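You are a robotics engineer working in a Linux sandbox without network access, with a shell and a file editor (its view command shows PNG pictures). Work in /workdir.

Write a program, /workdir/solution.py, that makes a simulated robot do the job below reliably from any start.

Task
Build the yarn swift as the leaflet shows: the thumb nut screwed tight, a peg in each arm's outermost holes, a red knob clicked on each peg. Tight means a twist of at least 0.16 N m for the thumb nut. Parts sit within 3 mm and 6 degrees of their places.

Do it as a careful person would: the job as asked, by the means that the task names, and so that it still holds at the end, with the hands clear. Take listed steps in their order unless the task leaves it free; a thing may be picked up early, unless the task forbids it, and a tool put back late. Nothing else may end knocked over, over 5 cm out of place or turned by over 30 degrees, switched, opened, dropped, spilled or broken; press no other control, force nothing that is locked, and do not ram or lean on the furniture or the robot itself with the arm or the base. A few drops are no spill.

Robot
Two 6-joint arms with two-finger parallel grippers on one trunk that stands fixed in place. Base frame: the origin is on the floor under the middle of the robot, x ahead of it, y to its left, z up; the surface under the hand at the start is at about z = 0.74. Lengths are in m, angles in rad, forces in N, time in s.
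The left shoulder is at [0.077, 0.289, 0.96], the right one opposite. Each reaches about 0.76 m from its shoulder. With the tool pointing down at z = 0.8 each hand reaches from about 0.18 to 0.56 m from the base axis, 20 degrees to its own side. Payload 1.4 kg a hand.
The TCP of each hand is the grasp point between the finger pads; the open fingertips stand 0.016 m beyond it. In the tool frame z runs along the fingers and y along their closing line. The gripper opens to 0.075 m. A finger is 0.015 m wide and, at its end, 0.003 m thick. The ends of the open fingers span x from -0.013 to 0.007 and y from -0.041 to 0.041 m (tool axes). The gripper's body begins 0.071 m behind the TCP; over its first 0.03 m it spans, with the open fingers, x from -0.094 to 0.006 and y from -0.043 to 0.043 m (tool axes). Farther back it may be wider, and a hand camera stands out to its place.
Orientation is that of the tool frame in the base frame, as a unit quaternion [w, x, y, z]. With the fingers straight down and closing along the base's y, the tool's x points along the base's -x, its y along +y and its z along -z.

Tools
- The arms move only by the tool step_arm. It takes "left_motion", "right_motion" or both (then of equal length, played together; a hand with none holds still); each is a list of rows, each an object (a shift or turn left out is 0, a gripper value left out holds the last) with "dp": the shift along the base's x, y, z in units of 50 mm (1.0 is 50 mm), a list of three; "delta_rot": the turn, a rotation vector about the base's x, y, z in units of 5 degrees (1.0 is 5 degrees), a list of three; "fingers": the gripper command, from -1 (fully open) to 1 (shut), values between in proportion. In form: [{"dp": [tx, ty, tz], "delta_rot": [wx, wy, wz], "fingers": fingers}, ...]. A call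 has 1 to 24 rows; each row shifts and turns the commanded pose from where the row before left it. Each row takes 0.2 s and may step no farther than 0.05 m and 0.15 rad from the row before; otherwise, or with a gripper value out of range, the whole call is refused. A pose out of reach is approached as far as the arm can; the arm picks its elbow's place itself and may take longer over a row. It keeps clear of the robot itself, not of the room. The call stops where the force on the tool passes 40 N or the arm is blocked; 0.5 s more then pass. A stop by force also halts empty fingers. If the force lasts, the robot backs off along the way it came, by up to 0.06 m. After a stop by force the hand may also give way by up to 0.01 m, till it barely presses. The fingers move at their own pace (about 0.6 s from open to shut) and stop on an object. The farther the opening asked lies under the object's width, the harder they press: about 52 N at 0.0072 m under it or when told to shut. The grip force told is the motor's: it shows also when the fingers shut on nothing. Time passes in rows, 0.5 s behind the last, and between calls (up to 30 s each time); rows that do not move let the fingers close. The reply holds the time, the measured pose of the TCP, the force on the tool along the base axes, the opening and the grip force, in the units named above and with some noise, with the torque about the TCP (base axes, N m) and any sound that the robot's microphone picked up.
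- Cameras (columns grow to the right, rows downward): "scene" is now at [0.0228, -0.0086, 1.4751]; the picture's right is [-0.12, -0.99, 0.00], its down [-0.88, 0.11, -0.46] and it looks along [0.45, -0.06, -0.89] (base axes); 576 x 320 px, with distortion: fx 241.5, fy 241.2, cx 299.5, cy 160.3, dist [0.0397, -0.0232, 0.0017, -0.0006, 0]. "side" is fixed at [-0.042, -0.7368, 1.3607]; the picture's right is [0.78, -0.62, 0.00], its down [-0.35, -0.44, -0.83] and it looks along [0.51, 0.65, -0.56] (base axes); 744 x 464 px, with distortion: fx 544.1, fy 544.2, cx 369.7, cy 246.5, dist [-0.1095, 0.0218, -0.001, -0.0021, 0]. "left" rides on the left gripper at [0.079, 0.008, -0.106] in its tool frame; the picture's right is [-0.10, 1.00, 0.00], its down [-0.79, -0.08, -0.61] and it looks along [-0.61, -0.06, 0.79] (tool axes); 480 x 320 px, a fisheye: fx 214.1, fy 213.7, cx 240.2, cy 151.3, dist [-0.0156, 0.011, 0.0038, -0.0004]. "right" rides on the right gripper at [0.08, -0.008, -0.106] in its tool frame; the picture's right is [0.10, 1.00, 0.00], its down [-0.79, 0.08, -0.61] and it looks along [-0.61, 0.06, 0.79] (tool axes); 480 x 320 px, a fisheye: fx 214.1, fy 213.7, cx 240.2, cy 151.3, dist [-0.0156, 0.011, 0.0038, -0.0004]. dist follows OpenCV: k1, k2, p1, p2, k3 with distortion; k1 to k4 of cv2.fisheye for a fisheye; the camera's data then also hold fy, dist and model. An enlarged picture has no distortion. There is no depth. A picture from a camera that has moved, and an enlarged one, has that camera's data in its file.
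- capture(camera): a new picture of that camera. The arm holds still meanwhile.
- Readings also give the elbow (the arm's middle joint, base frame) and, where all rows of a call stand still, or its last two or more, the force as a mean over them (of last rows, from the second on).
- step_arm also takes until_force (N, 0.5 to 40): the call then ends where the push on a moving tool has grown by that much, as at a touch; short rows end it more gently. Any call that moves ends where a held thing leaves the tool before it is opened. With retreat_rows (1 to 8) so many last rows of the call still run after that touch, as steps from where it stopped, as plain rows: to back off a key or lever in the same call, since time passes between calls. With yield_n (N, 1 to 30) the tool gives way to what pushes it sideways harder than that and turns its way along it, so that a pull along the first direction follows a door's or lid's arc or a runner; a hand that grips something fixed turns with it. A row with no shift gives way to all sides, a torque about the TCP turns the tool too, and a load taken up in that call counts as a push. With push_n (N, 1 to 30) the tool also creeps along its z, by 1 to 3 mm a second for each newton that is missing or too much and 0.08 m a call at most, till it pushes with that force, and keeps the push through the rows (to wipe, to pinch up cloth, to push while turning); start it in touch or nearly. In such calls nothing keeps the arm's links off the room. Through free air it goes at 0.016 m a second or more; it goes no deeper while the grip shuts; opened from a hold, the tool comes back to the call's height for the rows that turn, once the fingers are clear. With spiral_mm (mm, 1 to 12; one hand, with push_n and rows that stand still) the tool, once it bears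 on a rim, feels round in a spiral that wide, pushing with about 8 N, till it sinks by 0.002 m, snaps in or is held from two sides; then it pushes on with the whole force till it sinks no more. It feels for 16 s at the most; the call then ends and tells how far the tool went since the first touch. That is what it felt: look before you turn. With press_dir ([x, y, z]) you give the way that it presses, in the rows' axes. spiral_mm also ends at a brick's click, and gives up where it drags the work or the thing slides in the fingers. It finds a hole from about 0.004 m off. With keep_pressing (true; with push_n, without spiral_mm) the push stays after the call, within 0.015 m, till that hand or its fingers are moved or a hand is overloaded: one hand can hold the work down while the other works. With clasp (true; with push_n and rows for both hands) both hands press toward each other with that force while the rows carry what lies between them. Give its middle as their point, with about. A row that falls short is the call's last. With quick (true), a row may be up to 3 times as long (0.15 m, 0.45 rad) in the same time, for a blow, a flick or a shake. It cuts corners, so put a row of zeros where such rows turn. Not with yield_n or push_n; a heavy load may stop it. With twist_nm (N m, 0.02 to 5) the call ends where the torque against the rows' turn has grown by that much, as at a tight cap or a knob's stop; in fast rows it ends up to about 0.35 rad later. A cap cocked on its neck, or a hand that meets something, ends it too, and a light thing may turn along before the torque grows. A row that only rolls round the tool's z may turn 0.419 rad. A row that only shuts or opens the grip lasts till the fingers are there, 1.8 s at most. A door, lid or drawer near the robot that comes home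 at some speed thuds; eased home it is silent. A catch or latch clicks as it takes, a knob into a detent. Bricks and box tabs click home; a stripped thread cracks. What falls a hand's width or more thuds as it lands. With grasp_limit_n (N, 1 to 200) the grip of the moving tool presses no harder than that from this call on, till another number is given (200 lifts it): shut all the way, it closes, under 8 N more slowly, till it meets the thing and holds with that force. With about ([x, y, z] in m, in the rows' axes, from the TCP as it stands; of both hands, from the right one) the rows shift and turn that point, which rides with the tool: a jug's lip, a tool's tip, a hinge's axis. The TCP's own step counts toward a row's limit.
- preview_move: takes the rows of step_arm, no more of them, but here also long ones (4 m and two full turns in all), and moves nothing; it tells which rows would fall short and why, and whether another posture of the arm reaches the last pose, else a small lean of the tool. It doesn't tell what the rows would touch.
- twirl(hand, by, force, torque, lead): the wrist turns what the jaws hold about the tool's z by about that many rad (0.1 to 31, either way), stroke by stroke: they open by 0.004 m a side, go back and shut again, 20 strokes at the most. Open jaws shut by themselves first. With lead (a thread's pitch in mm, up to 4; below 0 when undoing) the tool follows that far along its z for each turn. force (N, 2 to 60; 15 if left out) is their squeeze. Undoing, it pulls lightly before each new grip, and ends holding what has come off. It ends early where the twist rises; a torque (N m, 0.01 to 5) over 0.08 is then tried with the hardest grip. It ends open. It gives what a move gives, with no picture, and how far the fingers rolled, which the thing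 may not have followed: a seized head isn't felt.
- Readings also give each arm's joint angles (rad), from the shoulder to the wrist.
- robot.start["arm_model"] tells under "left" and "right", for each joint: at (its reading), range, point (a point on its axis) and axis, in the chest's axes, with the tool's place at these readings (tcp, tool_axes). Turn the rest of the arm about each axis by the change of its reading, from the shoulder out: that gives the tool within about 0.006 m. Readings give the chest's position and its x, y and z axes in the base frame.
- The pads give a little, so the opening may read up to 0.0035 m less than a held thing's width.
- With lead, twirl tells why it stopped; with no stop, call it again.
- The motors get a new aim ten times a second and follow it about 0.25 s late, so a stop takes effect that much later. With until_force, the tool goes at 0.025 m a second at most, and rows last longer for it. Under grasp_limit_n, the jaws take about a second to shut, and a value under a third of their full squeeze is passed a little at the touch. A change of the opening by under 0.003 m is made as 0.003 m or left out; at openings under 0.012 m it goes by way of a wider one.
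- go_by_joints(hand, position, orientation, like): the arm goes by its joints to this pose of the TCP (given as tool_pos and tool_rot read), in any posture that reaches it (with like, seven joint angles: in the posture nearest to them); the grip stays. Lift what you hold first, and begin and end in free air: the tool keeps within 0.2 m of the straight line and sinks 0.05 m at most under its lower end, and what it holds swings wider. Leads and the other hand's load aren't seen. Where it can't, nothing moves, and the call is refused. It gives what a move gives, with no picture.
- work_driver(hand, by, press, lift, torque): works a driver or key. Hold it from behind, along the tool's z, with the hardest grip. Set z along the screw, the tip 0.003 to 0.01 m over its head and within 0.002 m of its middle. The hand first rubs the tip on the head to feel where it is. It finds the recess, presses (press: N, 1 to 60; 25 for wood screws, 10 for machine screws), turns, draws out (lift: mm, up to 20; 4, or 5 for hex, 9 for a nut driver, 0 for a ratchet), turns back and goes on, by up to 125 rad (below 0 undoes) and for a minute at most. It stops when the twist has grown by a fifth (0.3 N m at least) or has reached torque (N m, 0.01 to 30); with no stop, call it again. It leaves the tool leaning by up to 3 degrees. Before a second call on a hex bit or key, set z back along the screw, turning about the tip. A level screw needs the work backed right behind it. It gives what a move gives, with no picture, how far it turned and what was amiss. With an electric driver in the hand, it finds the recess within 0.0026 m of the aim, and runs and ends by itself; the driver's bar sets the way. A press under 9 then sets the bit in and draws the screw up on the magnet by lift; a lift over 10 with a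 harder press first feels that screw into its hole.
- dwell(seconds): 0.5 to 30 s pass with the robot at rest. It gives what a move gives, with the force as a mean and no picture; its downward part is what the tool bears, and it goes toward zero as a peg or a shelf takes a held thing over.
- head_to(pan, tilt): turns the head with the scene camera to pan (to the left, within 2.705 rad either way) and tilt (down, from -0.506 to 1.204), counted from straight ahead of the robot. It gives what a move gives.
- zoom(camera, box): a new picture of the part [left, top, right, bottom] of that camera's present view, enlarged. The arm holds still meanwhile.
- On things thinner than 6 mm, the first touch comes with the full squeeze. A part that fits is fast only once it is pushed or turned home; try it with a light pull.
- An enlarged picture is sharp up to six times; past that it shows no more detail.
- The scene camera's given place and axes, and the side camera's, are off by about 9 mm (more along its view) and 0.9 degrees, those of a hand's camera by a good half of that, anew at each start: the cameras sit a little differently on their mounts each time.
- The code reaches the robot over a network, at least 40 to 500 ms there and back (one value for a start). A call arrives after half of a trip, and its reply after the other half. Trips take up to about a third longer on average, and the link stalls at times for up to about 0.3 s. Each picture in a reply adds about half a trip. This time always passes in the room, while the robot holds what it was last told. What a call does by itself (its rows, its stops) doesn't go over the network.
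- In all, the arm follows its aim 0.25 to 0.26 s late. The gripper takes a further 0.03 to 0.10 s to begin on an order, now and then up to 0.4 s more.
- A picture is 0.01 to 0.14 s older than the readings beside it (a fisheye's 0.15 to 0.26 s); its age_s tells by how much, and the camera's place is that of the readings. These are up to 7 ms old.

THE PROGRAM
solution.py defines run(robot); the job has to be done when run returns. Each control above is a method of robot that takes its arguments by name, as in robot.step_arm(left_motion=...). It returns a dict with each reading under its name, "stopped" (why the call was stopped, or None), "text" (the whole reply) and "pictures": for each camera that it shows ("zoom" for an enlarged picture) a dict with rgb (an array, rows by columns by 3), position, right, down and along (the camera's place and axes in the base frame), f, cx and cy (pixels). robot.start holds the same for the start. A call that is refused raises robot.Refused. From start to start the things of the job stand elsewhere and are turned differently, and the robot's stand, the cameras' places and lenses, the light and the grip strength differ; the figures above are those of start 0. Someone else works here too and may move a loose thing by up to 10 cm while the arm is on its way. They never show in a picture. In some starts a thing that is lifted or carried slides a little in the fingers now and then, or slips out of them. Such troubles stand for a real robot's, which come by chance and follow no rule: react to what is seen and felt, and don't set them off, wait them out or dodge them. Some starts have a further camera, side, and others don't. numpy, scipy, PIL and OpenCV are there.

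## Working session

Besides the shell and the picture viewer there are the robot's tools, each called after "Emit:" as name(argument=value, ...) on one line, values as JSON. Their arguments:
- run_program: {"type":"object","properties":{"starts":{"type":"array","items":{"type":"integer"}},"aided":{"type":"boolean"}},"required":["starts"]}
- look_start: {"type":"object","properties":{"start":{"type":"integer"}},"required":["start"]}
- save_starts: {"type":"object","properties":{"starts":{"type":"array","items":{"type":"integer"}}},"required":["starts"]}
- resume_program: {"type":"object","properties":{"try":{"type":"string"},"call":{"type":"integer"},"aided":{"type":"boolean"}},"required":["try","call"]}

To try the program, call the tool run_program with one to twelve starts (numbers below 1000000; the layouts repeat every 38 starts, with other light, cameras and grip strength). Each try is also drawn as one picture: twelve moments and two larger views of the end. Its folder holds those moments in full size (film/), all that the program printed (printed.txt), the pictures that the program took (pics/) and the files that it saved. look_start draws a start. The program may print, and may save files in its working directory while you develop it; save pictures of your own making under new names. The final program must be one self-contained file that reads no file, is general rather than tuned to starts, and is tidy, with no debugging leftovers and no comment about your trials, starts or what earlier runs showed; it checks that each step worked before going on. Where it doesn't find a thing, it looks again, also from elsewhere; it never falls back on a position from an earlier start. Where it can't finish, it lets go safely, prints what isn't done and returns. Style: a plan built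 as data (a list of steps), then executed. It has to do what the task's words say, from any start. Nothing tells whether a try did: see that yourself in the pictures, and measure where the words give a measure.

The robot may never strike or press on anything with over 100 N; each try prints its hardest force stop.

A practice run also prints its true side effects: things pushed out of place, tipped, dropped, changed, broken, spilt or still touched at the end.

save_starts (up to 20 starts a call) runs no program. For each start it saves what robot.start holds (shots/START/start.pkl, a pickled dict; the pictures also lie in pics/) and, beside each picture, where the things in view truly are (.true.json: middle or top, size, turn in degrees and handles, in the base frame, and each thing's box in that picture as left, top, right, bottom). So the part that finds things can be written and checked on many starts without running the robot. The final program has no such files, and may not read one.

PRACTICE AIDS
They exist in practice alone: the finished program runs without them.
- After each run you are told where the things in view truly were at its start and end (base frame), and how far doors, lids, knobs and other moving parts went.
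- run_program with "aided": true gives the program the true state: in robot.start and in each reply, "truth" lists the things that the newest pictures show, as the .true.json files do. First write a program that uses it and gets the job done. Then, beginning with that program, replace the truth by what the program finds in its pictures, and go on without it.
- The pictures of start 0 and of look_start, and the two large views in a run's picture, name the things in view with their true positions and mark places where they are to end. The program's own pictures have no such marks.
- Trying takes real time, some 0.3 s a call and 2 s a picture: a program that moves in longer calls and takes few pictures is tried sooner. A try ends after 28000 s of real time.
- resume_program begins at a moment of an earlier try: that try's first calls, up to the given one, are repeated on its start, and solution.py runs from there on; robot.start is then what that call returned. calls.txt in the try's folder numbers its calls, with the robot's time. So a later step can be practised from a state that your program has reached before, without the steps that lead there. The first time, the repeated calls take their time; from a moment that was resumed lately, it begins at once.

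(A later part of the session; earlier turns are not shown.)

```bash
cd /workdir && cat src/g_hands.py
```

```text
# --------------------------------------------------------------------------- choosing grasps

DOWN = np.diag([-1.0, 1.0, -1.0])
PARK, HOLD = (0.26, 0.37, 1.01), (0.36, 0.3, 1.0)         # where an empty hand waits, and a full one
# where a hand looks from, in the board's frame: x, y to its own side, and its turn inward
VANTAGES = ((-0.1, 0.22, 70), (-0.1, 0.08, 20), (-0.08, 0.33, 0), (-0.02, 0.25, -50))
LOOKOUTS = ((0.33, 0.3, 1.01), (0.36, 0.37, 1.01), (0.3, 0.39, 1.01), (0.43, 0.39, 1.01), (0.35, 0.24, 1.03))
# kind: width between the fingers, height of the fingertips over the part's underside
GRIPS = {**{kind: (0.030, 0.003) for kind in BARS}, "spacer": (0.040, 0.003), "washer": (0.034, 0.0015),
         "nut": (0.027, 0.005), "peg": (0.014, 0.045), "knob": (0.024, 0.0025)}
# mm higher up that the fingers still hold a part
RISES = {"knob": (0, 3, 6), "nut": (0, 4), "spacer": (0, 9, 18), "peg": (0, -22, -11, 14)}
GAPE = 0.016                                              # room round a part between the open fingers
HOVER = pose(-Z * 0.05)                                   # from a grasp back to where the hand looks at it
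Plan = namedtuple("Plan", "cost arm part stance at seat put", defaults=[None] * 6)


def grasp(kind, pitch, along=0.0, rise=0.0):
    """The tool's pose in a part's frame; a pitch above zero leans the wrist back."""
    height = GRIPS[kind][1] + rise + 0.007 * (abs(np.cos(pitch)) + abs(np.sin(pitch)))
    return pose((along, 0, height), turn(-Y * pitch) @ DOWN) @ pose(-PADS)


@functools.cache
def grasps(kind, toppled, rough):
    """Costs of the ways to hold a kind of part, and these ways; rough ones only serve to move it."""
    if kind in BARS and toppled:
        on_side = pose((0, -0.015, 0.009), turn(-X * np.pi / 2))
        ways = [(0.002 * pitch ** 2, on_side @ spin @ grasp(kind, pitch * DEG, along * MM, 0.012))
                for spin in spins(kind) for pitch in range(-8, 33, 8) for along in (25, -25)]
    elif kind in BARS:
        offsets = {"foot": (38, 55, -38), "lower arm": (25, 35, -25, -35, -45)}.get(kind, (28, 38, -38, -48))
        ways = [(0.002 * pitch ** 2 + 0.02 * abs(along) + (along < 0), grasp(kind, pitch * DEG, along * MM))
                for pitch in range(-8, 33, 8) for along in offsets]
    elif rough:
        ways = [(0.3 * rise + 0.2 * abs(along), grasp(kind, pitch * DEG, along * MM, rise * MM))
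                for pitch in (range(-126, 127, 6) if toppled else range(-78, 49, 6))
                for along in (0, 3) for rise in RISES.get(kind, (0,))]
    else:
        ways = [(0.002 * (pitch - 8) ** 2 + 1.5 * (abs(pitch) > 40), grasp(kind, pitch * DEG))
                for pitch in range(-44, 45, 8)]
        ways += [(0.08 * pitch + 0.2 * back, grasp(kind, side * pitch * DEG, -side * back * MM))
                 for pitch in (*range(52, 93, 5), 102, 112, 122) for side in (1, -1) if toppled
                 for back in ((4.5,) if kind == "peg" else (0, 3.5))]
    if toppled == 2 and kind not in BARS:
        ways = [(cost, upended(kind) @ T) for cost, T in ways]
    if kind == "washer":                                  # on its post it can be taken deeper
        ways += [(cost - 1.5, shifted(T, -Z * 0.004)) for cost, T in ways]
    part = Room([Body(kind, pose())])
    ways = [way for way in ways if part.gap(SHAPES["gripper"] + SHAPES["camera"], way[1]) > 0.004]
    return tuple(map(np.array, zip(*ways)))


def width_of(part):
    return extent(part.kind)[1] if part.kind in BARS and part.toppled else GRIPS[part.kind][0]


def headroom(part):
    """How far over things to keep a hand with this load; it sags with a bar."""
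    return 0.032 if part and part.kind in BARS else 0.02


def spins(kind):
    """The turns about its own z that leave a part looking the same."""
    return [flat(0, 0, 0, yaw) for yaw in np.arange(0, 360, 180 if kind in BARS else 15) * DEG]


def strain(arm, poses):
    """How awkward each tool pose is for an arm; inf where it is out of reach."""
    costs = np.full(poses.shape[:-2], np.inf)
    likely = (poses[..., 2, 2] < -0.4) & (arm.chain.distance(poses[..., :3, 3]) < 0.75)
    if likely.any():
        q, margin = arm.solve(poses[likely])
        room = np.maximum(np.minimum(q - arm.chain.low, arm.chain.high - q), 0.01)
        cost = 0.1 * q[:, 5] ** 2 + (0.05 / room).sum(1) + 0.3 / room[:, 2] + 4 * np.maximum(0.72 - room[:, 2], 0)
        cost += sum(3 * np.exp(-((q - bad) ** 2).sum(1) / 0.1) for bad in arm.shunned)
        cost[(margin < 0.06) | (room[:, 2] < 0.33)] = np.inf
        read_poses = arm.chain.forward(q)[0]
        for k in np.flatnonzero(np.isfinite(cost) & (read_poses[:, 0, 3] < 0.33)):
            points = apply(read_poses[k], HAND_POINTS)
            spare = (np.linalg.norm(points - np.clip(points, *PLATFORM), axis=1) - PLATFORM_GAP).min()
            cost[k] += 300 * max(0, 0.012 - spare) if spare > 0 else np.inf
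        costs[likely] = cost
    return costs


HAND_POINTS = np.vstack([solid.samples[::2] for solid in hand_solids(0.045)])
PLATFORM = np.sort(SHAPES["platform"][0].corners, 0)[[0, -1]]
PLATFORM_GAP = np.where(HAND_POINTS[:, 0] > 0.05, 0.007, 0.014)       # the camera may come closer


@contextlib.contextmanager
def supposing(body, T):
    before = body.T
    body.place(T)
    try:
        yield
    finally:
        body.place(before)


class Hands(Bench):
    """Getting about without touching anything."""

    def room(self, *but, arm=None):
        """What a hand has to keep off; given an arm, the other hand is part of it."""
        things = [body for body in self.around() if body not in but]
        things += [Body("backdrop", board.T) for board in self.all("board")] + [self.trunk]
        for other in self.arms:
            if arm not in (None, other):
                things.append(Body("gripper", other.T))
                things[-1].solids = hand_solids(other.opening, other.load)
        return Room(things)

    def clutter(self, *but, above=0.003):
        """A function that tells how far points are, seen from above, from what stands on the board."""
        points = np.vstack([solid.samples for solid in self.room(*but).solids])
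        tree = cKDTree(points[points[:, 2] > TOP + above, :2])
        return lambda where: tree.query(np.asarray(where)[..., :2])[0]

    def travel(self, arm, goal, grip=None):
        """Goes to a tool pose by a way that is lifted, and bent, just enough to clear everything."""
        q, margin = arm.solve(goal)
        if margin[0] < 0:
            raise Setback(f"the {arm.hand} hand does not reach that far")
        solids, room = hand_solids(max(arm.opening, grip or 0), arm.load), self.room(arm=arm)
        ends, arm.goal = arm.forward(np.array([arm.q, q[0]]))[0], q[0]
        allowed = np.array([room.gap(solids, T, headroom(arm.load)) - 0.002 for T in ends])
        leeway = min(0.015, room.wrist_gap(arm, np.array([arm.q, arm.goal])) - 0.002)

        def better(best, corners):
            """Of two ways, the one that lacks the smaller share of the clearance it should have."""
            path = arm.sweep(*corners, arm.goal, pace=0.015)
            lack = max(0.0, (leeway - room.wrist_gap(arm, path)) / 0.02)
            for T in arm.forward(path)[0]:
                away = np.linalg.norm(ends[:, :3, 3] - T[:3, 3], axis=1)
                need = min(headroom(arm.load) - 0.002, *(allowed + 0.2 * np.maximum(away - 0.03, 0)))
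                lack = max(lack, (need - room.gap(solids, T, need)) / (max(need, 0) + 0.004))
                if lack >= best[0]:
                    return best
            return lack, corners

        heights, best, chance = ends[:, 2, 3], (np.inf,), np.random.default_rng(len(arm.shunned))
        ladders = [arm.rungs(end, int((heights.max() + 0.22 - z) / 0.02)) for end, z in zip((arm.q, arm.goal), heights)]
        for level in np.arange(heights.min(), heights.max() + 0.2, 0.02):
            if best[0] > 0:
                best = better(best, [rungs[max(0, round((level - z) / 0.02))] for rungs, z in zip(ladders, heights)])
        best = best[0], np.linspace(*best[1], 3)
        for _ in range(300):
            if best[0] > 0.15:
                bend = chance.normal(0, chance.choice([0.04, 0.12]), (3, 6)) * (chance.random((3, 1)) < 0.5)
                best = better(best, np.clip(best[1] + bend, arm.chain.low + 0.04, arm.chain.high - 0.04))
        if best[0] > 0.6:
            raise Setback(f"the {arm.hand} hand finds no clear way")
        closing = grip is not None and grip < arm.opening - 0.002
        arm.lag = (arm.lag + LAG) / 2                     # friction differs from place to place
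        reply = arm.follow(arm.sweep(*best[1], arm.goal), None if closing else grip)
        if reply["stopped"] or np.linalg.norm(arm.T[:3, 3] - goal[:3, 3]) > 0.025:
            raise Setback(f"the {arm.hand} hand did not arrive")
        if closing:
            arm.grip(grip)

    def park(self, but=None):
        """Takes the hands out of the way."""
        for arm in self.arms:
            place = np.array(HOLD if arm.load else PARK) * [1, arm.side, 1]
            if arm is not but and np.linalg.norm(arm.T[:3, 3] - place) > 0.04:
                self.travel(arm, pose(place, turn(Z * arm.chain.bearing(place)) @ DOWN))

    @staticmethod
    def in_sight(arm, T, point):
        """Whether a point, with room around it, shows past the open fingers of a hand at T."""
        P = apply(inv(T @ arm.mount), point + 0.035 * np.vstack([np.zeros(3), np.eye(3), -np.eye(3)]))
        return (arm.lens.shows(arm.lens.project(P), 25).all()
                and np.isinf(cast([(gripper(OPEN), inv(arm.mount))], unit(P))[0]).all())

    def watcher(self, arm, point):
        """Aims the other hand's camera at a point from the side; gives that hand, if it can."""
        other = self.arms[arm is self.arms[0]]
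        ways = np.array([pose(place, turn(Z * (np.arctan2(*(point - place)[1::-1]) + other.side * aside))
                              @ turn(-Y * pitch * DEG) @ DOWN)
                         for place in np.array(LOOKOUTS) * [1, other.side, 1]
                         for aside in (0, 0.35, 0.7) for pitch in (20, 35, 50)])
        ways = ways[[self.in_sight(other, T, point) for T in ways]]
        eyes = (ways @ other.mount)[:, :3, 3]
        alike = unit(eyes - point) @ unit((arm.T @ arm.mount)[:3, 3] - point)
        costs = strain(other, ways) + 5 * np.abs(np.linalg.norm(eyes - point, axis=1) - 0.45) + 3 * alike ** 4
        room, hand = self.room(arm=other), Body("gripper", pose())
        hand.solids = hand_solids(arm.opening)
        for k in np.argsort(costs)[:np.isfinite(costs).sum() * (other.load is None)]:
            hidden = cast([(hand, shifted(arm.T, -eyes[k] - Z * 0.02))], unit(point - eyes[k])[None])[0][0]
            if (hidden > np.linalg.norm(point - eyes[k]) - 0.02 and room.gap(hand_solids(OPEN), ways[k], 0.06) > 0.05
                    and room.wrist_gap(other, other.solve(ways[k])[0]) > 0.02):
                self.travel(other, ways[k], OPEN)
                self.look(other)
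                return other
        return None

    def view_from(self, arm, x, y, inward):
        """Takes an empty hand high over the board and gives what its camera shows."""
        place = apply(self.one("board").T, (x, arm.side * y, 0.18))
        place[0] = max(place[0], 0.3)
        ways = np.array([pose(place, turn(-Z * arm.side * inward * DEG) @ turn(-Y * pitch * DEG) @ DOWN)
                         for pitch in (0, 10, 20, 30)])
        self.park(but=arm)
        self.travel(arm, ways[np.isfinite(strain(arm, ways)).argmax()], OPEN)
        if arm.hand not in self.offsets:
            return self.calibrate(arm)
        return self.look(arm, place * [1, 1, 0] + Z * TOP, self.swift())

    def take_stock(self):
        """Takes the hands away, follows a swift that has moved and forgets parts that are gone."""
        self.park()
        sight = self.overview()
        self.adjust(sight, self.around(), self.swift() + self.built("peg"), 0.11)
        for part in self.bodies[1:]:
            if (part.kind in ("peg", "knob") or not part.base and not part.riders) and part in self.bodies:
                if Search(sight, self.around()).gain(part)[1] < -0.03 and part.support < 0.3:
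                    self.forget(part)

    def glean(self, sight, arm):
        """Adds the missing parts that a sight shows: in their seats, if they are due, or loose."""
        astray = self.unfound is not None
        due = [kind for kind in FITS if len(self.built(kind)) < KIT.count(kind)][:1] + ["knob"]
        for kind in due if astray and self.all("foot") else ():
            for base, seat in self.seats(kind):
                if kind in self.missing():
                    part = Search(sight, self.around(arm)).trial(kind, base.T @ seat)
                    if (part.support > 0.65 and part.seen > 10 and part.total > 15
                            and np.linalg.norm(part.p - (base.T @ seat)[:3, 3]) < 0.005):
                        part.mount(base, spun_like(seat, inv(base.T) @ part.T) if kind == "lower arm" else seat)
                        self.bodies.append(part)
        self.bodies += Search(sight, self.around(arm), self.phantoms, astray).find(self.missing())
        return sight, arm

    def survey(self):
        """Looks for all parts whose place is not known, from more and more viewpoints."""
        self.park()
        sights = [self.glean(self.overview(), None)]
        for vantage, arm in itertools.product(VANTAGES, self.arms):
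            if arm.load is None and (self.missing() or arm.hand not in self.offsets):
                with contextlib.suppress(Setback):
                    sights.append(self.glean(self.view_from(arm, *vantage), arm))
        for (phantoms, sure), (sight, arm) in itertools.product(((self.phantoms, 0.3), ((), 0.5)), sights):
            search = Search(sight, self.around(arm), phantoms, astray=self.unfound is not None)
            self.bodies += search.find(self.missing(), sure)
        self.unfound = len(self.missing())

    @staticmethod
    def first_clear(arm, poses, starts, costs, opening, room):
        """The cheapest of some tool poses that the hand can come to from its start."""
        solids = hand_solids(opening)
        for k in np.argsort(costs)[:np.isfinite(costs).sum()]:
            way = (starts[k] - poses[k])[:3, 3]
            if (all(room.gap(solids, shifted(poses[k], way * t), 0.002) > 0.0012 for t in (0, 0.25, 0.6, 1))
                    and room.wrist_gap(arm, arm.solve([poses[k], starts[k]])[0]) > 0.015):
                return costs[k], k
        return np.inf, 0

    def best_put(self, arm, puts, costs, opening, height, room):
        """The easiest of some tool poses to come down to from a height."""
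        starts = nudged(puts, np.r_[Z * height, 0, 0, 0])
        return self.first_clear(arm, puts, starts, costs + strain(arm, np.array([puts, starts])).sum(0), opening, room)

    @staticmethod
    def places(kind, seats, leans):
        """All poses that put a part on one of the seats: their costs, seats' numbers and poses.

        A part that is laid down had best have its top toward the robot.
        """
        corners, found = np.vstack([solid.corners for solid in SHAPES[kind]]), []
        for lean in leans:
            R, laid = turn((X if kind in BARS else Y) * lean * DEG), max(abs(lean), leans[0]) > 45
            leaning = pose((*(-R[:2, 2] * extent(kind)[1] / 2), -(corners @ R[2]).min()), R)
            for (k, (cost, T)), spin in itertools.product(enumerate(seats), spins(kind)):
                put = T @ spin @ leaning
                found.append((cost + 0.003 * (abs(lean) - leans[0]) ** 2 + 3 * laid * (1 + put[0, 2]), k, put))
        return map(np.array, zip(*found))

    @staticmethod
    def stances(part):
        """All poses that a part may be taken to have, and the hand's extra roll: with costs."""
        if part.kind in BARS:
            return [(0.01 * roll ** 2, part.T @ spin,
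                     pose(Z * 0.02 * abs(np.sin(roll * DEG)), turn(X * roll * DEG)))
                    for spin in spins(part.kind) for roll in (0, 5, -5, 10, -10, 14, -14, 18, -18)
                    if not (roll and part.toppled)]
        ends, middle = [part.T], Z * extent(part.kind)[1] / 2
        if part.kind == "spacer" and part.toppled:
            ends.append(part.T @ upended(part.kind))
        stances = [(0, T @ spin, pose()) for T in ends for spin in spins(part.kind)]
        if part.askew and not part.toppled:               # the closing fingers right it
            stances += [(8 * abs(roll), T, turned(pose(), X * roll, middle)) for _, T, _ in stances
                        for roll in -np.arcsin(T[2, 1]) * np.array([0.5, 1]) if abs(roll) > 5 * DEG]
        return stances

    def choose(self, part, seats, entry, leans=(0,), rough=False):
        """The easiest way to take a part and put it on one of the seats, (cost, pose) pairs,
        coming down from the height entry."""
        best, room, width = Plan(np.inf), self.room(part), width_of(part)
        above = Room(self.bodies[:1] + [body for body in self.swift()[1:] if body is not part])
        if not seats or above.gap(part.solids, shifted(part.T, Z * (0.066 - extent(part.kind)[1] / 2))) < 0.006:
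            return best
        grasp_costs, ways = grasps(part.kind, part.toppled, rough)
        place_costs, numbers, places = self.places(part.kind, seats, leans)
        stance_costs, stances, rolls = map(np.array, zip(*self.stances(part)))
        picks = (stances @ rolls)[None] @ ways[:, None]
        for arm in self.arms:
            pick_costs = grasp_costs[:, None] + stance_costs + strain(arm, np.array([picks, picks @ HOVER])).sum(0)
            pick_costs[room.hides(part.middle, (picks @ HOVER @ arm.mount)[..., :3, 3])] = np.inf
            for g in np.argsort(pick_costs.min(1)):
                if pick_costs[g].min() + place_costs.min() + 0.7 >= best.cost:
                    break
                put_cost, k = self.best_put(arm, places @ ways[g], place_costs, width + 0.012,
                                            entry + headroom(part), room)
                if put_cost + pick_costs[g].min() < best.cost:
                    pick_cost, j = self.first_clear(arm, picks[g], picks[g] @ HOVER, pick_costs[g], width + GAPE, room)
                    if put_cost + pick_cost < best.cost:
                        best = Plan(put_cost + pick_cost, arm, part, stances[j], picks[g, j], numbers[k], places[k])
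        return best

    def choose_put(self, arm, seats, entry, leans=(0,)):
        """The easiest pose on one of the seats for the part that a hand holds."""
        costs, numbers, places = self.places(arm.load.kind, seats, leans)
        cost, k = self.best_put(arm, places @ inv(arm.load.T), costs, arm.opening + 0.012,
                                entry + headroom(arm.load), self.room())
        return Plan(cost, arm, arm.load, seat=numbers[k], put=places[k])

    def free_spots(self, part, near):
        """A few places on the board where a part is in nobody's way and easy to take."""
        clutter, board = self.clutter(part), self.one("board").T
        radius = extent(part.kind)[0] + 0.035 * (part.kind == "peg")
        hubs = [foot.p for foot in self.all("foot") if foot is not part]
        length = max(0, np.ptp(np.vstack([solid.corners for solid in part.solids])[:, 0]) / 2 - radius)
        line = np.linspace(-length, length, 13)[:, None] * X
        spots = []
        for x, y, yaw in itertools.product(np.arange(-0.11, 0.15, 0.04), np.arange(-0.36, 0.37, 0.04),
                                           np.arange(0, 180, 15 if part.kind in BARS else 180) * DEG):
            T = board @ flat(x, y, 0, yaw)
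            points, local = apply(T, line), apply(flat(x, y, 0, yaw), line)[:, :2] / MM
            gap = clutter(points).min() - radius
            if gap > 0.014 and T[0, 3] > 0.25 and ((local > MAT[:, 0]) & (local < MAT[:, 1])).all():
                reach = min(arm.chain.distance(T[:3, 3]) for arm in self.arms)
                spots.append((3 * np.linalg.norm(T[:3, 3] - near) + 15 * abs(reach - 0.33)
                              + 100 * max(0, 0.035 - gap)
                              + sum(40 * max(0, 0.23 - np.linalg.norm(T[:3, 3] - hub)) for hub in hubs), T))
        return sorted(spots, key=lambda spot: spot[0])[:12 if part.kind in BARS else 3]
```

```bash
cd /workdir && cat src/h_skills.py
```

```text
# --------------------------------------------------------------------------- handling the parts

# degrees by which a part may lean when it is set down, the best first; at 90 it is laid down
LEANS = {**dict.fromkeys(KIT, (0, 12, -12, 22, -22, 32, -32, 90, -90)), **dict.fromkeys(BARS, (0, 34, 42)),
         "foot": (0,), "knob": (0, 12, -12, 22, -22, 32, -32, 40, -40, 90, -90),
         "peg": (90, 75, 60, 45, 30, -30, -45, -60, -75, -90)}
ASKEW = {"spacer": 1.2, "washer": 3, "nut": 2, "peg": 2, "knob": 2.5}     # degrees it may lean going on
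NUT_HOME, THREAD = 0.077, 0.00125
SNUG, TIGHT, FIRM = 0.13, 0.19, 0.27                      # N m on the nut, beyond the wrist's friction
ROCK = 6 * DEG                                            # how far the arms give way to a push


class Fitter(Hands):
    """Taking, setting down, turning and fitting."""

    def __init__(self, robot):
        super().__init__(robot)
        self.wound, self.idle = 0.0, []                   # the nut's turns, and the twists that they took

    def approach(self, plan):
        self.park(but=plan.arm)
        self.travel(plan.arm, plan.at @ HOVER, width_of(plan.part) + GAPE)
        self.inspect(plan.arm, plan.part)

    def take(self, plan):
        """Picks a part up; gives False, with the hand over it, if it lies otherwise than planned."""
        arm, part, width = plan.arm, plan.part, width_of(plan.part)
        part.T, offset = plan.stance, inv(plan.stance) @ plan.at
        before = part.middle
        self.approach(plan)
        change = np.r_[part.middle - before, rotvec((inv(plan.stance) @ part.T)[:3, :3])]
        if np.linalg.norm(change[:3]) > 0.008 or np.linalg.norm(change[3:]) > (15 if part.rolls else 6) * DEG:
            return False
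        at = part.T @ offset
        arm.move(shifted(at, Z * 0.002), pace=0.015)
        if arm.trim(at, PADS, np.diag([2 * MM, 2 * MM, 1.5 * MM] + [1.5 * DEG] * 3), 5) > 3:
            raise Setback(f"the {arm.hand} hand does not get round the {part.kind}")
        arm.grip(0)
        if not -0.0055 < arm.opening - width < 0.002:
            raise Setback(f"the fingers have not closed on the {part.kind}")
        if part.kind not in BARS:                         # once lifted, its distance is hard to tell
            self.look(arm, free=[part])
        T, part.wobble = inv(arm.T) @ part.T, 3.0 if part.kind in BARS or part.askew else 0.8
        axis = T[:3, 1 if part.kind in BARS and not part.toppled else 2]
        T = turned(T, swing(axis, Y * axis if part.kind in BARS else axis - Y * axis), PADS)
        self.forget(part)
        part.T = part.home = shifted(T, -Y * apply(T, Z * 0.009)[1])
        part.carried, part.solids, part.tries = True, part.solids + SHADED.get(part.kind, []), 0
        arm.load, arm.held, arm.heard = part, arm.opening, ""
        arm.move(shifted(arm.T, 0.035 * (Z if part.kind in (*BARS, *FIXTURES) else -arm.T[:3, 2])), pace=0.012)
        return True

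    def let_go(self, arm, rise):
        part, arm.load = arm.load, None
        part = Body(part.kind, arm.T @ part.T)
        self.bodies.append(part)
        arm.grip(arm.opening + 0.013)
        arm.move(shifted(arm.T, rise * (Z if abs(arm.T[2, 1]) < 0.4 else -arm.T[:3, 2])), pace=0.02)
        return part

    def set_down(self, arm, seats):
        """Stands the part in a hand on one of some places on the board."""
        part = arm.load
        plan = self.choose_put(arm, seats, 0.01, LEANS[part.kind]) if seats else Plan(np.inf)
        if plan.cost == np.inf:
            raise Setback(f"there is no place to set the {part.kind} down")
        self.travel(arm, shifted(plan.put, Z * (0.01 + headroom(part))) @ inv(part.T))
        self.look(arm, apply(arm.T, part.middle), [part])
        arm.move(shifted(plan.put, -Z * 0.003) @ inv(part.T), pace=0.01, free=False)
        part = self.let_go(arm, 0.05)
        tilt = 90 if part.kind == "peg" else 90 * part.toppled
        part.T = Room(self.bodies[:1]).let_down(posed(part.kind, part.middle, course(part), tilt)).T
        self.inspect(arm, part)

    def lay_down(self, arm):
        """Lowers the part in a hand straight down till it rests on something, and lets go."""
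        lowest = min(apply(arm.T @ arm.load.T, solid.corners)[:, 2].min() for solid in arm.load.solids)
        arm.move(shifted(arm.T, Z * (TOP - lowest)), pace=0.01, free=False, until_force=10)
        self.forget(self.let_go(arm, 0.05))

    def put_aside(self, arm):
        self.set_down(arm, self.free_spots(arm.load, arm.T[:3, 3]))

    def relocate(self, part):
        """Moves a part that is awkward to take to a free spot."""
        spots = self.free_spots(part, part.p)
        plan = self.choose_move(part, spots)
        if plan.cost < np.inf:
            if self.take(plan):
                self.set_down(plan.arm, spots)
            return
        for rotor, angle in itertools.product(self.built("lower arm"), (45, 22, -22, 90)):
            with supposing(rotor, rotor.T @ flat(0, 0, 0, angle * DEG)):
                plan = self.choose_move(part, spots)
            if plan.cost < np.inf:
                self.turn_arms(angle * DEG)
                return self.relocate(part)
        with supposing(part, flat(*part.middle[:2], TOP + 0.02, yaw_of(part.T))):
            plan = self.choose_move(part, spots)          # perhaps it lies otherwise than it seems
        part.tries += 1
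        if plan.cost == np.inf or part.tries > 1:
            self.distrust(part)
            raise Setback(f"no hand can take the {part.kind}")
        self.approach(plan)

    def choose_move(self, part, spots):
        plan = self.choose(part, spots, 0.01, LEANS[part.kind])
        if plan.cost > 10 and part.kind in RISES:
            return min(plan, self.choose(part, spots, 0.01, LEANS[part.kind], True), key=lambda p: p.cost)
        return plan

    def pushes(self, angle):
        """Ways to turn the arms with the side of the shut fingers: costs, hands and tool poses."""
        rotor, sign = self.one("lower arm"), np.sign(angle)
        corners = np.vstack([solid.samples for solid in gripper(0).solids])
        spokes = yaw_of(rotor.T) + np.arange(0, 4, 1 if self.built("upper arm") else 2) * np.pi / 2
        for arm in self.arms:
            ways, costs = [], []
            for skew, pitch in itertools.product(range(-90, 91, 30), (0, 12, 24)):
                R = turn(Z * (arm.chain.bearing(rotor.p) + skew * DEG)) @ turn(-Y * pitch * DEG) @ DOWN
                points = corners @ R.T
                tips = points[points[:, 2] < points[:, 2].min() + 0.016]
                for spoke, radius in itertools.product(spokes, (0.075, 0.11)):
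                    ways.append([])
                    costs.append(0.002 * pitch ** 2 + 0.5 * (radius < 0.1))
                    for step in np.r_[-sign * 0.014 / radius, np.linspace(0, angle, 5)]:
                        out = heading(spoke + step)
                        ahead = sign * np.cross(Z, out)
                        ways[-1].append(pose(rotor.p + radius * out - (0.015 + (tips @ ahead).max()) * ahead
                                             + Z * (0.002 - tips[:, 2].min()), R))
            ways = np.array(ways)
            lifted = nudged(ways[:, [0, -1]], np.r_[Z * 0.04, 0, 0, 0])
            costs = costs + 3 * strain(arm, np.concatenate([ways, lifted], 1)).mean(1)
            yield from ((cost, arm, way) for cost, way in zip(costs, ways) if cost < np.inf)

    def push_arms(self, angle):
        """Turns the arms in one push; gives False if no hand can."""
        rotor, rooms, solids = self.one("lower arm"), [], hand_solids(0)
        for step in np.r_[0, np.linspace(0, angle, 5)]:
            with supposing(rotor, rotor.T @ flat(0, 0, 0, step)):
                rooms.append(self.room(*self.swift()[1:]))
        for _, arm, way in sorted(self.pushes(angle), key=lambda push: push[0]):
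            if arm.load is None and all(room.gap(solids, shifted(T, Z * rise), 0.012) > 0.01
                                        for room, T in zip(rooms, way) for rise in (0, 0.04)):
                break
        else:
            return False
        self.park(but=arm)
        self.travel(arm, shifted(way[0], Z * 0.04), 0)
        before = flat(*rotor.p, yaw_of(rotor.T))
        self.look(arm, free=self.swift())
        if abs(wrap(yaw_of(rotor.T) - yaw_of(before))) < 4 * DEG:
            way = nudged(way, np.r_[rotor.p - before[:3, 3], 0, 0, 0])
            arm.move(way[0], pace=0.015)
            arm.follow(np.vstack([arm.line(*way[1:], pace=0.008)]), free=False)
            arm.move(shifted(arm.T, unit(way[-2, :3, 3] - way[-1, :3, 3]) * 0.003 + Z * 0.04), pace=0.02)
            rotor.place(flat(*rotor.p, yaw_of(before) + angle))
            self.look(arm, free=self.swift())
        return True

    def turn_arms(self, angle, within=7 * DEG):
        """Turns the arms about the bolt by an angle."""
        rotor, foot = self.one("lower arm"), self.one("foot")
        left, most = angle, 100 * DEG
        goal = yaw_of(rotor.T) - yaw_of(foot.T) + angle
        for _ in range(10):
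            if abs(left) < within:
                return
            if not self.push_arms(left / np.ceil(abs(left) / most)):
                most /= 2
            left = wrap(goal - yaw_of(rotor.T) + yaw_of(foot.T))
        raise Setback("the arms do not turn as they should")

    def line_up(self, arm, base, seat, entry, other, farther):
        """Brings the part in a hand over its seat, so that the shoulder alone lowers it in.

        Unless the other hand sees better, the part is taken to be so much farther off than it looks.
        """
        part, free = arm.load, [arm.load] + list(dict.fromkeys(self.swift() + base.chain))
        part.slack, supports, lefts = 1.0, [], []
        for attempt in range(6):
            self.look(arm, apply(base.T @ seat, Z * entry), free,
                      wide=attempt == 0 or part.kind in BARS)
            if base.support < 0.2 and base.seen > 30:
                raise Setback(f"the {base.kind} is not where it was")
            supports.append(part.support)
            if other:
                self.cross_look(arm, other, base)
            held = shifted(part.T, farther * part.slack * unit(part.p - arm.mount[:3, 3]))
            (q,), (margin,) = arm.solve(shifted(base.T @ seat, Z * entry) @ inv(held), arm.q)
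            if margin < 0 or np.linalg.norm(rotvec((inv(arm.T) @ arm.forward(q)[0][0])[:3, :3])) > 15 * DEG:
                raise Setback(f"the {part.kind} has turned in the fingers, or its place has")
            motion = arm.forward(q)[1][0][:, 1]
            motion, rate = motion / motion[2], np.eye(6)[1] / motion[2]
            askew, spin = ASKEW.get(part.kind, 1.5) * DEG, (1.5 if part.kind in LAPPED else 8) * DEG
            slack = np.diag([0.6 * MM, 0.6 * MM, 0, askew, askew, spin])
            slack[2], before = 0.002 * motion, arm.q
            lefts.append(arm.trim(arm.forward(q + 0.0055 * rate)[0][0], part.p, slack,
                                  enough=1 + 0.12 * attempt))
            settled = attempt and lefts[-1] < 1.6 and np.abs(arm.q - before).max() < 0.012
            if settled or attempt > 1 and min(lefts) > 3:
                break
        if max(supports) < 0.45 and part.seen > 20 and (part.kind == "knob" or part.slack == 1):
            part.tries = np.inf
            raise Setback(f"the {part.kind} lies the wrong way in the fingers")
        if lefts[-1] > 2.5:
            raise Setback(f"the {part.kind} cannot be lined up from here")
        return rate

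    def insert(self, arm, base, seat):
        """Fits the part in a hand to its seat and lets go of it."""
        part, entry = arm.load, FITS[arm.load.kind][2]
        plan = self.choose_put(arm, [(0, base.T @ seat)], entry)
        part.tries += 1
        if plan.cost == np.inf:
            raise Setback(f"the {arm.hand} hand does not reach the {part.kind}'s place")
        seat = inv(base.T) @ plan.put

        def tool(height):
            return shifted(base.T @ seat, Z * height) @ inv(part.T)

        def height():
            return (arm.T @ part.T - base.T @ seat)[2, 3]

        finish = {"peg": self.press_peg, "knob": self.press_knob}.get(part.kind, self.slide_down)
        self.park(but=arm)
        self.travel(arm, tool(entry + headroom(part)))
        other = self.watcher(arm, plan.put[:3, 3] + Z * entry)
        for farther in (0, -0.002, 0.002, -0.004):
            rate = self.line_up(arm, base, seat, entry, other, farther)
            path = [arm.q - rate * (height() - entry + 0.007) * t for t in (1 / 3, 2 / 3, 1)]
            arm.follow(path, free=False)
            if height() > entry - 0.003:
                arm.follow(path[-1:], free=False, push=4)
            if finish(arm, tool, height):
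                break
            print(f"the {part.kind} did not go in; once more")
            part.wobble = max(part.wobble, 2.0)
            arm.move(tool(max(height(), 0) + 0.005), tool(entry + 0.012), pace=0.012, free=False)
        else:
            raise Setback(f"the {part.kind} does not go in")
        part = self.let_go(arm, {"peg": 0.06, "knob": 0.045}.get(part.kind, max(entry + 0.012, 0.03)))
        part.mount(base, spun_like(seat, inv(base.T) @ part.T) if part.kind == "lower arm" else seat)
        free = dict.fromkeys(self.swift() + [body for body in part.chain if body.kind in PLAY])
        self.look(arm, part.middle, list(free), wide=True)
        if part.support < (0.2 if part.kind in ("spacer", "washer", "nut") else 0.5) and part.seen > 10:
            self.forget(part)
            raise Setback(f"the {part.kind} is not seen in its place")

    def slide_down(self, arm, tool, height):
        """Lowers a part that has met the bolt's end down the bolt."""
        part, entry = arm.load, FITS[arm.load.kind][2]
        if height() > entry - 0.002:
            return False
        for level in (0.014, -0.004) if part.kind in LAPPED else (-0.004,):
            for aim in np.linspace(height(), level, int(abs(height() - level) / 0.02) + 2)[1:]:
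                arm.move(tool(aim), pace=0.008, free=False)
                if height() > max(aim, 0) + 0.011:
                    return False
            if level > 0:
                self.look(arm, apply(arm.T, part.p), [part] + self.swift())
                arm.trim(tool(level), part.p, np.diag([2 * MM, 2 * MM, 3 * MM, 2 * DEG, 2 * DEG, 0.8 * DEG]), 4)
        tips = apply(inv(part.T), np.vstack([solid.corners for solid in FINGERS[1]]))[:, 2].min()
        if height() + min(tips, 0) > 0.002:
            arm.move(tool(-0.004), free=False, push=5)
            arm.relax()
        return height() + min(tips, 0) < 0.0045

    def rocked(self, T, tilt, less=0.0):
        """A tool pose at an arm's end, when the arms have given way by a tilt; it may lean less."""
        hub = self.one("lower arm").p
        axis = np.cross(Z, unit((T[:3, 3] - hub) * [1, 1, 0]))
        return turned(turned(T, -axis * less, apply(T, PADS)), axis * tilt, hub)

    def press_peg(self, arm, tool, height):
        """Pushes a peg home; one that has missed its hole stands too high at the arms' stop."""
        path = arm.line(tool(0.002), self.rocked(tool(0), ROCK), pace=0.006)
        arm.follow(path, free=False)
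        if height() > -0.013:
            arm.follow(path[-1:], free=False, push=4)
        if height() > -0.0115:
            return False
        arm.press(-7 * Z)
        arm.move(self.rocked(tool(0), DEG), pace=0.008, free=False)
        return True

    def press_knob(self, arm, tool, height):
        """Presses a knob on, harder and harder, till it is heard to snap. The push goes inward,
        lest the swift tip; that leans the peg in its hole, and the knob has to lean with it."""
        def snapped():
            return "snap" in arm.heard or "click" in arm.heard

        way = self.rocked(pose(arm.T[:3, 3]), 2 * ROCK)[:3, :3] @ -Z
        for less in (2 * DEG, 4.5 * DEG):
            arm.move(self.rocked(tool(0), ROCK, less), pace=0.006, free=False)
            for force in (8, 12, 15, 18, 21):
                before = arm.T
                arm.press(force * way)
                skids = height() < -0.035 or force > 12 and np.linalg.norm((arm.T - before)[:2, 3]) > 0.004
                if skids or snapped():
                    break
            arm.relax()
            if skids or snapped():
                break
        if snapped():
            arm.move(self.rocked(tool(0), DEG), pace=0.008, free=False)
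        return snapped()

    def stroke(self, nut):
        """The hand, grasp and yaws of the longest clockwise turn that can be given the nut."""
        best = (-np.inf,)
        for arm, pitch in itertools.product(self.arms, range(0, 25, 6)):
            yaws, way = arm.chain.bearing(nut.p) + np.arange(135, -136, -7.5) * DEG, grasp("nut", pitch * DEG)
            poses = np.array([[flat(*nut.p[:2], TOP + z, yaw) @ way for z in (NUT_HOME, 0.105)] for yaw in yaws])
            runs = itertools.groupby(zip(np.isfinite(strain(arm, poses)).all(1), yaws), key=lambda r: r[0])
            for run in ([yaw for _, yaw in group] for ok, group in runs if ok):
                best = max(best, (len(run) - 0.4 * pitch, arm, way, np.array(run)), key=lambda b: b[0])
        if len(best) == 1 or len(best[3]) < 6:
            raise Setback("no hand can turn the nut")
        return best[1:]

    def wind(self, arm, path):
        """One stroke on the gripped nut. Once it is snug, it is pressed hard, so that the feet
        hold on the board, and turned on. Gives the steps made and the twist then reached."""
        done, twists = 0, []
        while done < len(path) - 1 and len(twists) < 5 and max(twists, default=0) < FIRM:
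            steps = 2 if twists else 4 if self.wound > 4.4 or not self.idle else 16
            arm.follow(path[done + 1:done + 1 + steps], free=False, push=17 if twists else 9)
            done = min(done + steps, len(path) - 1)
            twist = arm.twist - np.median(self.idle or [min(arm.twist, 0.25)])
            if twists or twist > SNUG:
                twists.append(twist)
            else:
                self.idle.append(arm.twist)
            if twists and self.wound < 3.5:
                raise Setback("the nut binds before it is down")
        return done, max(twists[1:] + [twist for twist in twists if twist > FIRM], default=0)

    def screw(self, nut):
        """Screws the nut down, stroke by stroke, till it is tight."""
        foot, free = nut.base, self.swift() + [nut]
        arm, way, yaws = self.stroke(nut)

        def tool(yaw, rise=0.002):
            return flat(*(nut.p + Z * rise), yaw) @ way

        self.park(but=arm)
        self.travel(arm, tool(yaws[0], 0.025), 0.055)
        self.look(arm, nut.middle, free, wide=True)
        arm.move(tool(yaws[0]), pace=0.012)
        self.look(arm, nut.middle, free)
        for _ in range(int(10 * 2 * np.pi / np.ptp(yaws))):
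            arm.trim(tool(yaws[0]), PADS, np.diag([1.5 * MM] * 3 + [1.5 * DEG] * 2 + [8 * DEG]), 3)
            arm.grip(0)
            if abs(arm.opening - GRIPS["nut"][0]) > 0.003:
                raise Setback("the fingers have not closed on the nut")
            done, twist = self.wind(arm, arm.solve([tool(yaw) for yaw in yaws])[0])
            arm.relax()
            arm.grip(0.055)
            turns = (yaws[0] - yaws[done]) / (2 * np.pi)
            self.wound += turns
            nut.mount(foot, flat(0, 0, max(NUT_HOME, nut.seat[2, 3] - THREAD * turns)))
            arm.follow(arm.solve([tool(yaw, 0.004) for yaw in yaws[done::-1]])[0])
            self.look(arm, nut.middle, free, wide=self.wound > 4.4)
            if twist > TIGHT and nut.seat[2, 3] < NUT_HOME + 0.004:
                arm.move(tool(yaws[0], 0.025), pace=0.015)
                return
        raise Setback("the nut does not come tight")
```

```bash
cd /workdir && cat src/i_plan.py
```

```text
# --------------------------------------------------------------------------- the job

class Builder(Fitter):
    """The steps of the plan. Each one returns at once if its result stands already."""

    def __init__(self, robot):
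        super().__init__(robot)
        self.sited = self.tight = False
        self.site = None

    @property
    def troubles(self):
        """What a step may end with, besides success; odd pictures can upset the arithmetic."""
        return Setback, self.robot.Refused, ValueError, IndexError, cv2.error

    def goals(self, kind, seats):
        """Seats as costs and poses. Close to a shoulder, a peg comes down too slanted;
        beyond the bolt, the wrist leans the wrong way for the push that a knob needs."""
        def cost(p):
            return max(0, {"peg": 120 * (0.28 - min(arm.chain.distance(p) for arm in self.arms)),
                           "knob": 40 * (p[0] + 0.03 - self.one("foot").p[0])}.get(kind, 0))
        return [(cost(T[:3, 3]), T) for T in (base.T @ seat for base, seat in seats)]

    def plan_for(self, part, seats):
        """The best way to bring a part to a seat; the lower arm has to suit the upper one too."""
        goals = self.goals(part.kind, seats)
        for k, (_, T) in enumerate(goals if part.kind == "lower arm" else []):
            with supposing(part, T):
                plans = [self.plan_for(bar, [(part, flat(0, 0, 0, np.pi / 2))])
                         for bar in self.loose("upper arm")]
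            goals[k] = min([20.0] + [plan.cost for plan in plans]), T
        return self.choose(part, goals, FITS[part.kind][2])

    def best_turn(self, kind, planner):
        """The turn of the arms, most often none, after which the planner finds the best plan."""
        angles = {"upper arm": (30, -30, 60, -60, 90), "peg": (90, -90, 180), "knob": (90, -90, 180)}
        rotor, best = (self.built("lower arm") or self.all("foot"))[0], (np.inf, 0, Plan(np.inf))
        for angle in np.array((0, *angles.get(kind, ()))) * DEG:
            extra = (2 + abs(angle) / 2) * (angle != 0)
            if best[0] > extra + 4:
                with supposing(rotor, rotor.T @ flat(0, 0, 0, angle)):
                    for plan in planner():
                        best = min(best, (plan.cost + extra, angle, plan), key=lambda b: b[0])
        return best[1:]

    def fetch(self, kind):
        """Takes a loose part to its seat, or does what has to come before that."""
        parts, seats = self.loose(kind), self.seats(kind)
        ready = [part for part in parts if kind == "peg" or not (part.toppled if kind in BARS else part.askew)]
        angle, plan = self.best_turn(kind, lambda: (self.plan_for(part, seats) for part in ready))
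        if plan.cost == np.inf:
            self.relocate(parts[0])
        elif angle:
            self.turn_arms(angle)
        elif self.take(plan):
            self.insert(plan.arm, *seats[plan.seat])

    def carry_on(self, arm):
        """Tries once more to fit the part that a hand is left holding; then takes it anew."""
        part, seats = arm.load, self.seats(arm.load.kind)
        angle, plan = self.best_turn(part.kind, lambda: [self.choose_put(
            arm, self.goals(part.kind, seats), FITS[part.kind][2])])
        if plan.cost == np.inf or part.tries >= (4 if part.kind == "peg" else 2):
            self.put_aside(arm)
        elif angle:
            self.turn_arms(angle)
        else:
            self.insert(arm, *seats[plan.seat])

    def build(self, kind, count=1):
        """Sees to it that so many parts of a kind are in their seats."""
        for _ in range(12):
            if len(self.built(kind)) >= count:
                return
            holder = next((arm for arm in self.arms if arm.load), None)
            if holder and holder.load.kind != kind:
                self.put_aside(holder)
            elif not holder and not self.loose(kind):
                self.survey()
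                if not self.loose(kind) and len(self.built(kind)) < count:
                    raise Setback(f"no {kind} is to be seen")
            else:
                if kind in ("peg", "knob"):               # over a foot the arms bear a push
                    self.align_arms(np.pi / 2, 8 * DEG)
                self.carry_on(holder) if holder else self.fetch(kind)
        raise Setback(f"the {kind} cannot be taken")

    def ready(self):
        return "foot" not in self.missing() and len(self.offsets) == len(self.arms)

    def find_parts(self):
        """Finds the board and the parts; after a setback, checks what was known of them."""
        if not self.bodies:
            self.robot.head_to(pan=-0.05, tilt=1.0)
        else:
            self.take_stock()
        if self.unfound is None or len(self.missing()) > self.unfound or not self.ready():
            self.survey()
        if not self.ready():
            raise Setback("the pictures do not show enough to begin")

    def sites(self, foot, cross):
        """Poses near the foot's own where the swift has room and the hands reach it, with costs."""
        clutter, tall = self.clutter(foot, cross), self.clutter(foot, above=0.05)
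        spokes = np.linspace(-0.125, 0.125, 11)[:, None, None] * [X, Y]
        hubs = []
        for shift in itertools.product(np.arange(-0.042, 0.043, 0.014), repeat=2):
            hub, far = foot.p + (*shift, 0), np.hypot(*shift)
            near, farther = sorted(arm.chain.distance(hub) for arm in self.arms)
            if far < 0.043:
                hubs.append((50 * max(0, near - 0.41) + 10 * max(0, farther - 0.5) + 8 * far
                             + 300 * max(0, 0.205 - tall(hub)) + 15 * max(0, 0.13 - clutter(hub)), hub))
        hubs = sorted(hubs, key=lambda h: h[0])
        for cost, hub in hubs[:3] + [h for h in hubs[3:] if np.allclose(h[1], foot.p)]:
            for angle in np.arange(-45, 91, 15) * DEG:
                T = flat(*hub, yaw_of(foot.T) + angle)
                if clutter(apply(T, spokes)).min() > 0.03:
                    yield cost + 0.3 * abs(angle) + 1.0 * (not np.allclose(T, foot.T, atol=1e-3)), T

    def site_foot(self):
        """Shifts and turns the foot a little, if the hands reach it much better that way."""
        while not self.sited:
            holder = next((arm for arm in self.arms if arm.load), None)
            if holder:
                self.set_down(holder, self.site)
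                self.sited = True
                return
            if not self.all("foot") or not self.all("cross foot"):
                self.survey()
            foot, cross, sites = self.one("foot"), self.one("cross foot"), []
            for cost, T in self.sites(foot, cross):
                with supposing(foot, T):
                    sites.append((cost + min(30, self.plan_for(cross, self.seats(cross.kind)).cost), T))
            plan = self.choose(foot, sites, 0.01)
            best = min(sites, key=lambda site: site[0], default=(0, foot.T))[1]
            self.sited = plan.cost == np.inf or np.allclose(best, foot.T, atol=1e-3)
            if not self.sited:
                self.site = [sites[plan.seat]]
                self.take(plan)

    def clear_nook(self):
        """Moves the small parts that the arms would shut in, or that lean under them."""
        for _ in range(8):
            hub = self.one("foot").p
            parts = [part for part in self.loose("nut") + self.loose("knob")
                     if np.linalg.norm(part.p - hub) < 0.2 and (part.p[0] < 0.3 or part.askew)]
            if not parts or self.built("cross foot") or any(arm.load for arm in self.arms):
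                return
            self.relocate(parts[0])

    def tighten(self):
        if not self.tight:
            self.screw(self.built("nut")[0])
            self.tight = True

    def align_arms(self, period=np.pi, within=3 * DEG):
        """Turns the lower arm into line with the foot, or with either foot."""
        self.turn_arms(wrap(yaw_of(self.one("foot").T) - yaw_of(self.one("lower arm").T), period), within)

    def review(self):
        self.take_stock()
        if self.missing():
            raise Setback(f"a {self.missing()[0]} is not in its place")

    def recover(self):
        """Takes all push off the hands, frees empty ones and lifts them clear."""
        for arm in self.arms:
            if arm.T[2, 3] < TOP + 0.2:
                with contextlib.suppress(*self.troubles):
                    arm.shunned.append(arm.q if arm.goal is None else arm.goal)
                    arm.relax()
                    if arm.load is None and arm.shut:
                        arm.grip(arm.opening + 0.014)
                    room, solids = self.room(), hand_solids(arm.opening, arm.load)
                    rungs = arm.rungs(arm.q, 6)
                    gaps = [room.gap(solids, T, 0.012) for T in arm.forward(np.array(rungs))[0]]
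                    arm.follow(rungs[:max(2, np.argmax(gaps) + 1)], free=False)

    def give_up(self):
        """Sets down what the hands hold and takes them away."""
        for arm, let_go in itertools.product(self.arms, (self.put_aside, self.lay_down)):
            with contextlib.suppress(*self.troubles):
                if arm.load is not None:
                    let_go(arm)
        with contextlib.suppress(*self.troubles):
            self.park()


PLAN = [
    ("find the parts", Builder.find_parts),
    ("set the foot within reach", Builder.site_foot),
    ("clear the room for the swift", Builder.clear_nook),
    ("lap the cross foot over the foot", Builder.build, "cross foot"),
    ("put the spacer on the bolt", Builder.build, "spacer"),
    ("put the washer on the bolt", Builder.build, "washer"),
    ("put the arm with its notch up on the bolt", Builder.build, "lower arm"),
    ("lap the other arm over it", Builder.build, "upper arm"),
    ("put the thumb nut on the bolt", Builder.build, "nut"),
    ("screw the thumb nut tight", Builder.tighten),
    *[(f"push peg {n} into an outermost hole", Builder.build, "peg", n) for n in (1, 2, 3, 4)],
    *[(f"click knob {n} onto a peg", Builder.build, "knob", n) for n in (1, 2, 3, 4)],
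    ("turn the arms into line with the feet", Builder.align_arms),
    ("take the hands away and check the swift", Builder.review),
]
TRIES = 6


def run(robot):
    """Works through the plan; after a setback it goes through it again from the top."""
    builder, setbacks, index = Builder(robot), Counter(), 0
    while index < len(PLAN):
        name, action, *arguments = PLAN[index]
        try:
            action(builder, *arguments)
            index += 1
        except builder.troubles as trouble:
            print(f"{name}: {trouble}")
            setbacks[name] += 1
            builder.recover()
            if setbacks[name] == TRIES:
                builder.give_up()
                print("Not done:", "; ".join(step[0] for step in PLAN[index:]))
                return
            index = 0
    print("The yarn swift is built.")
```

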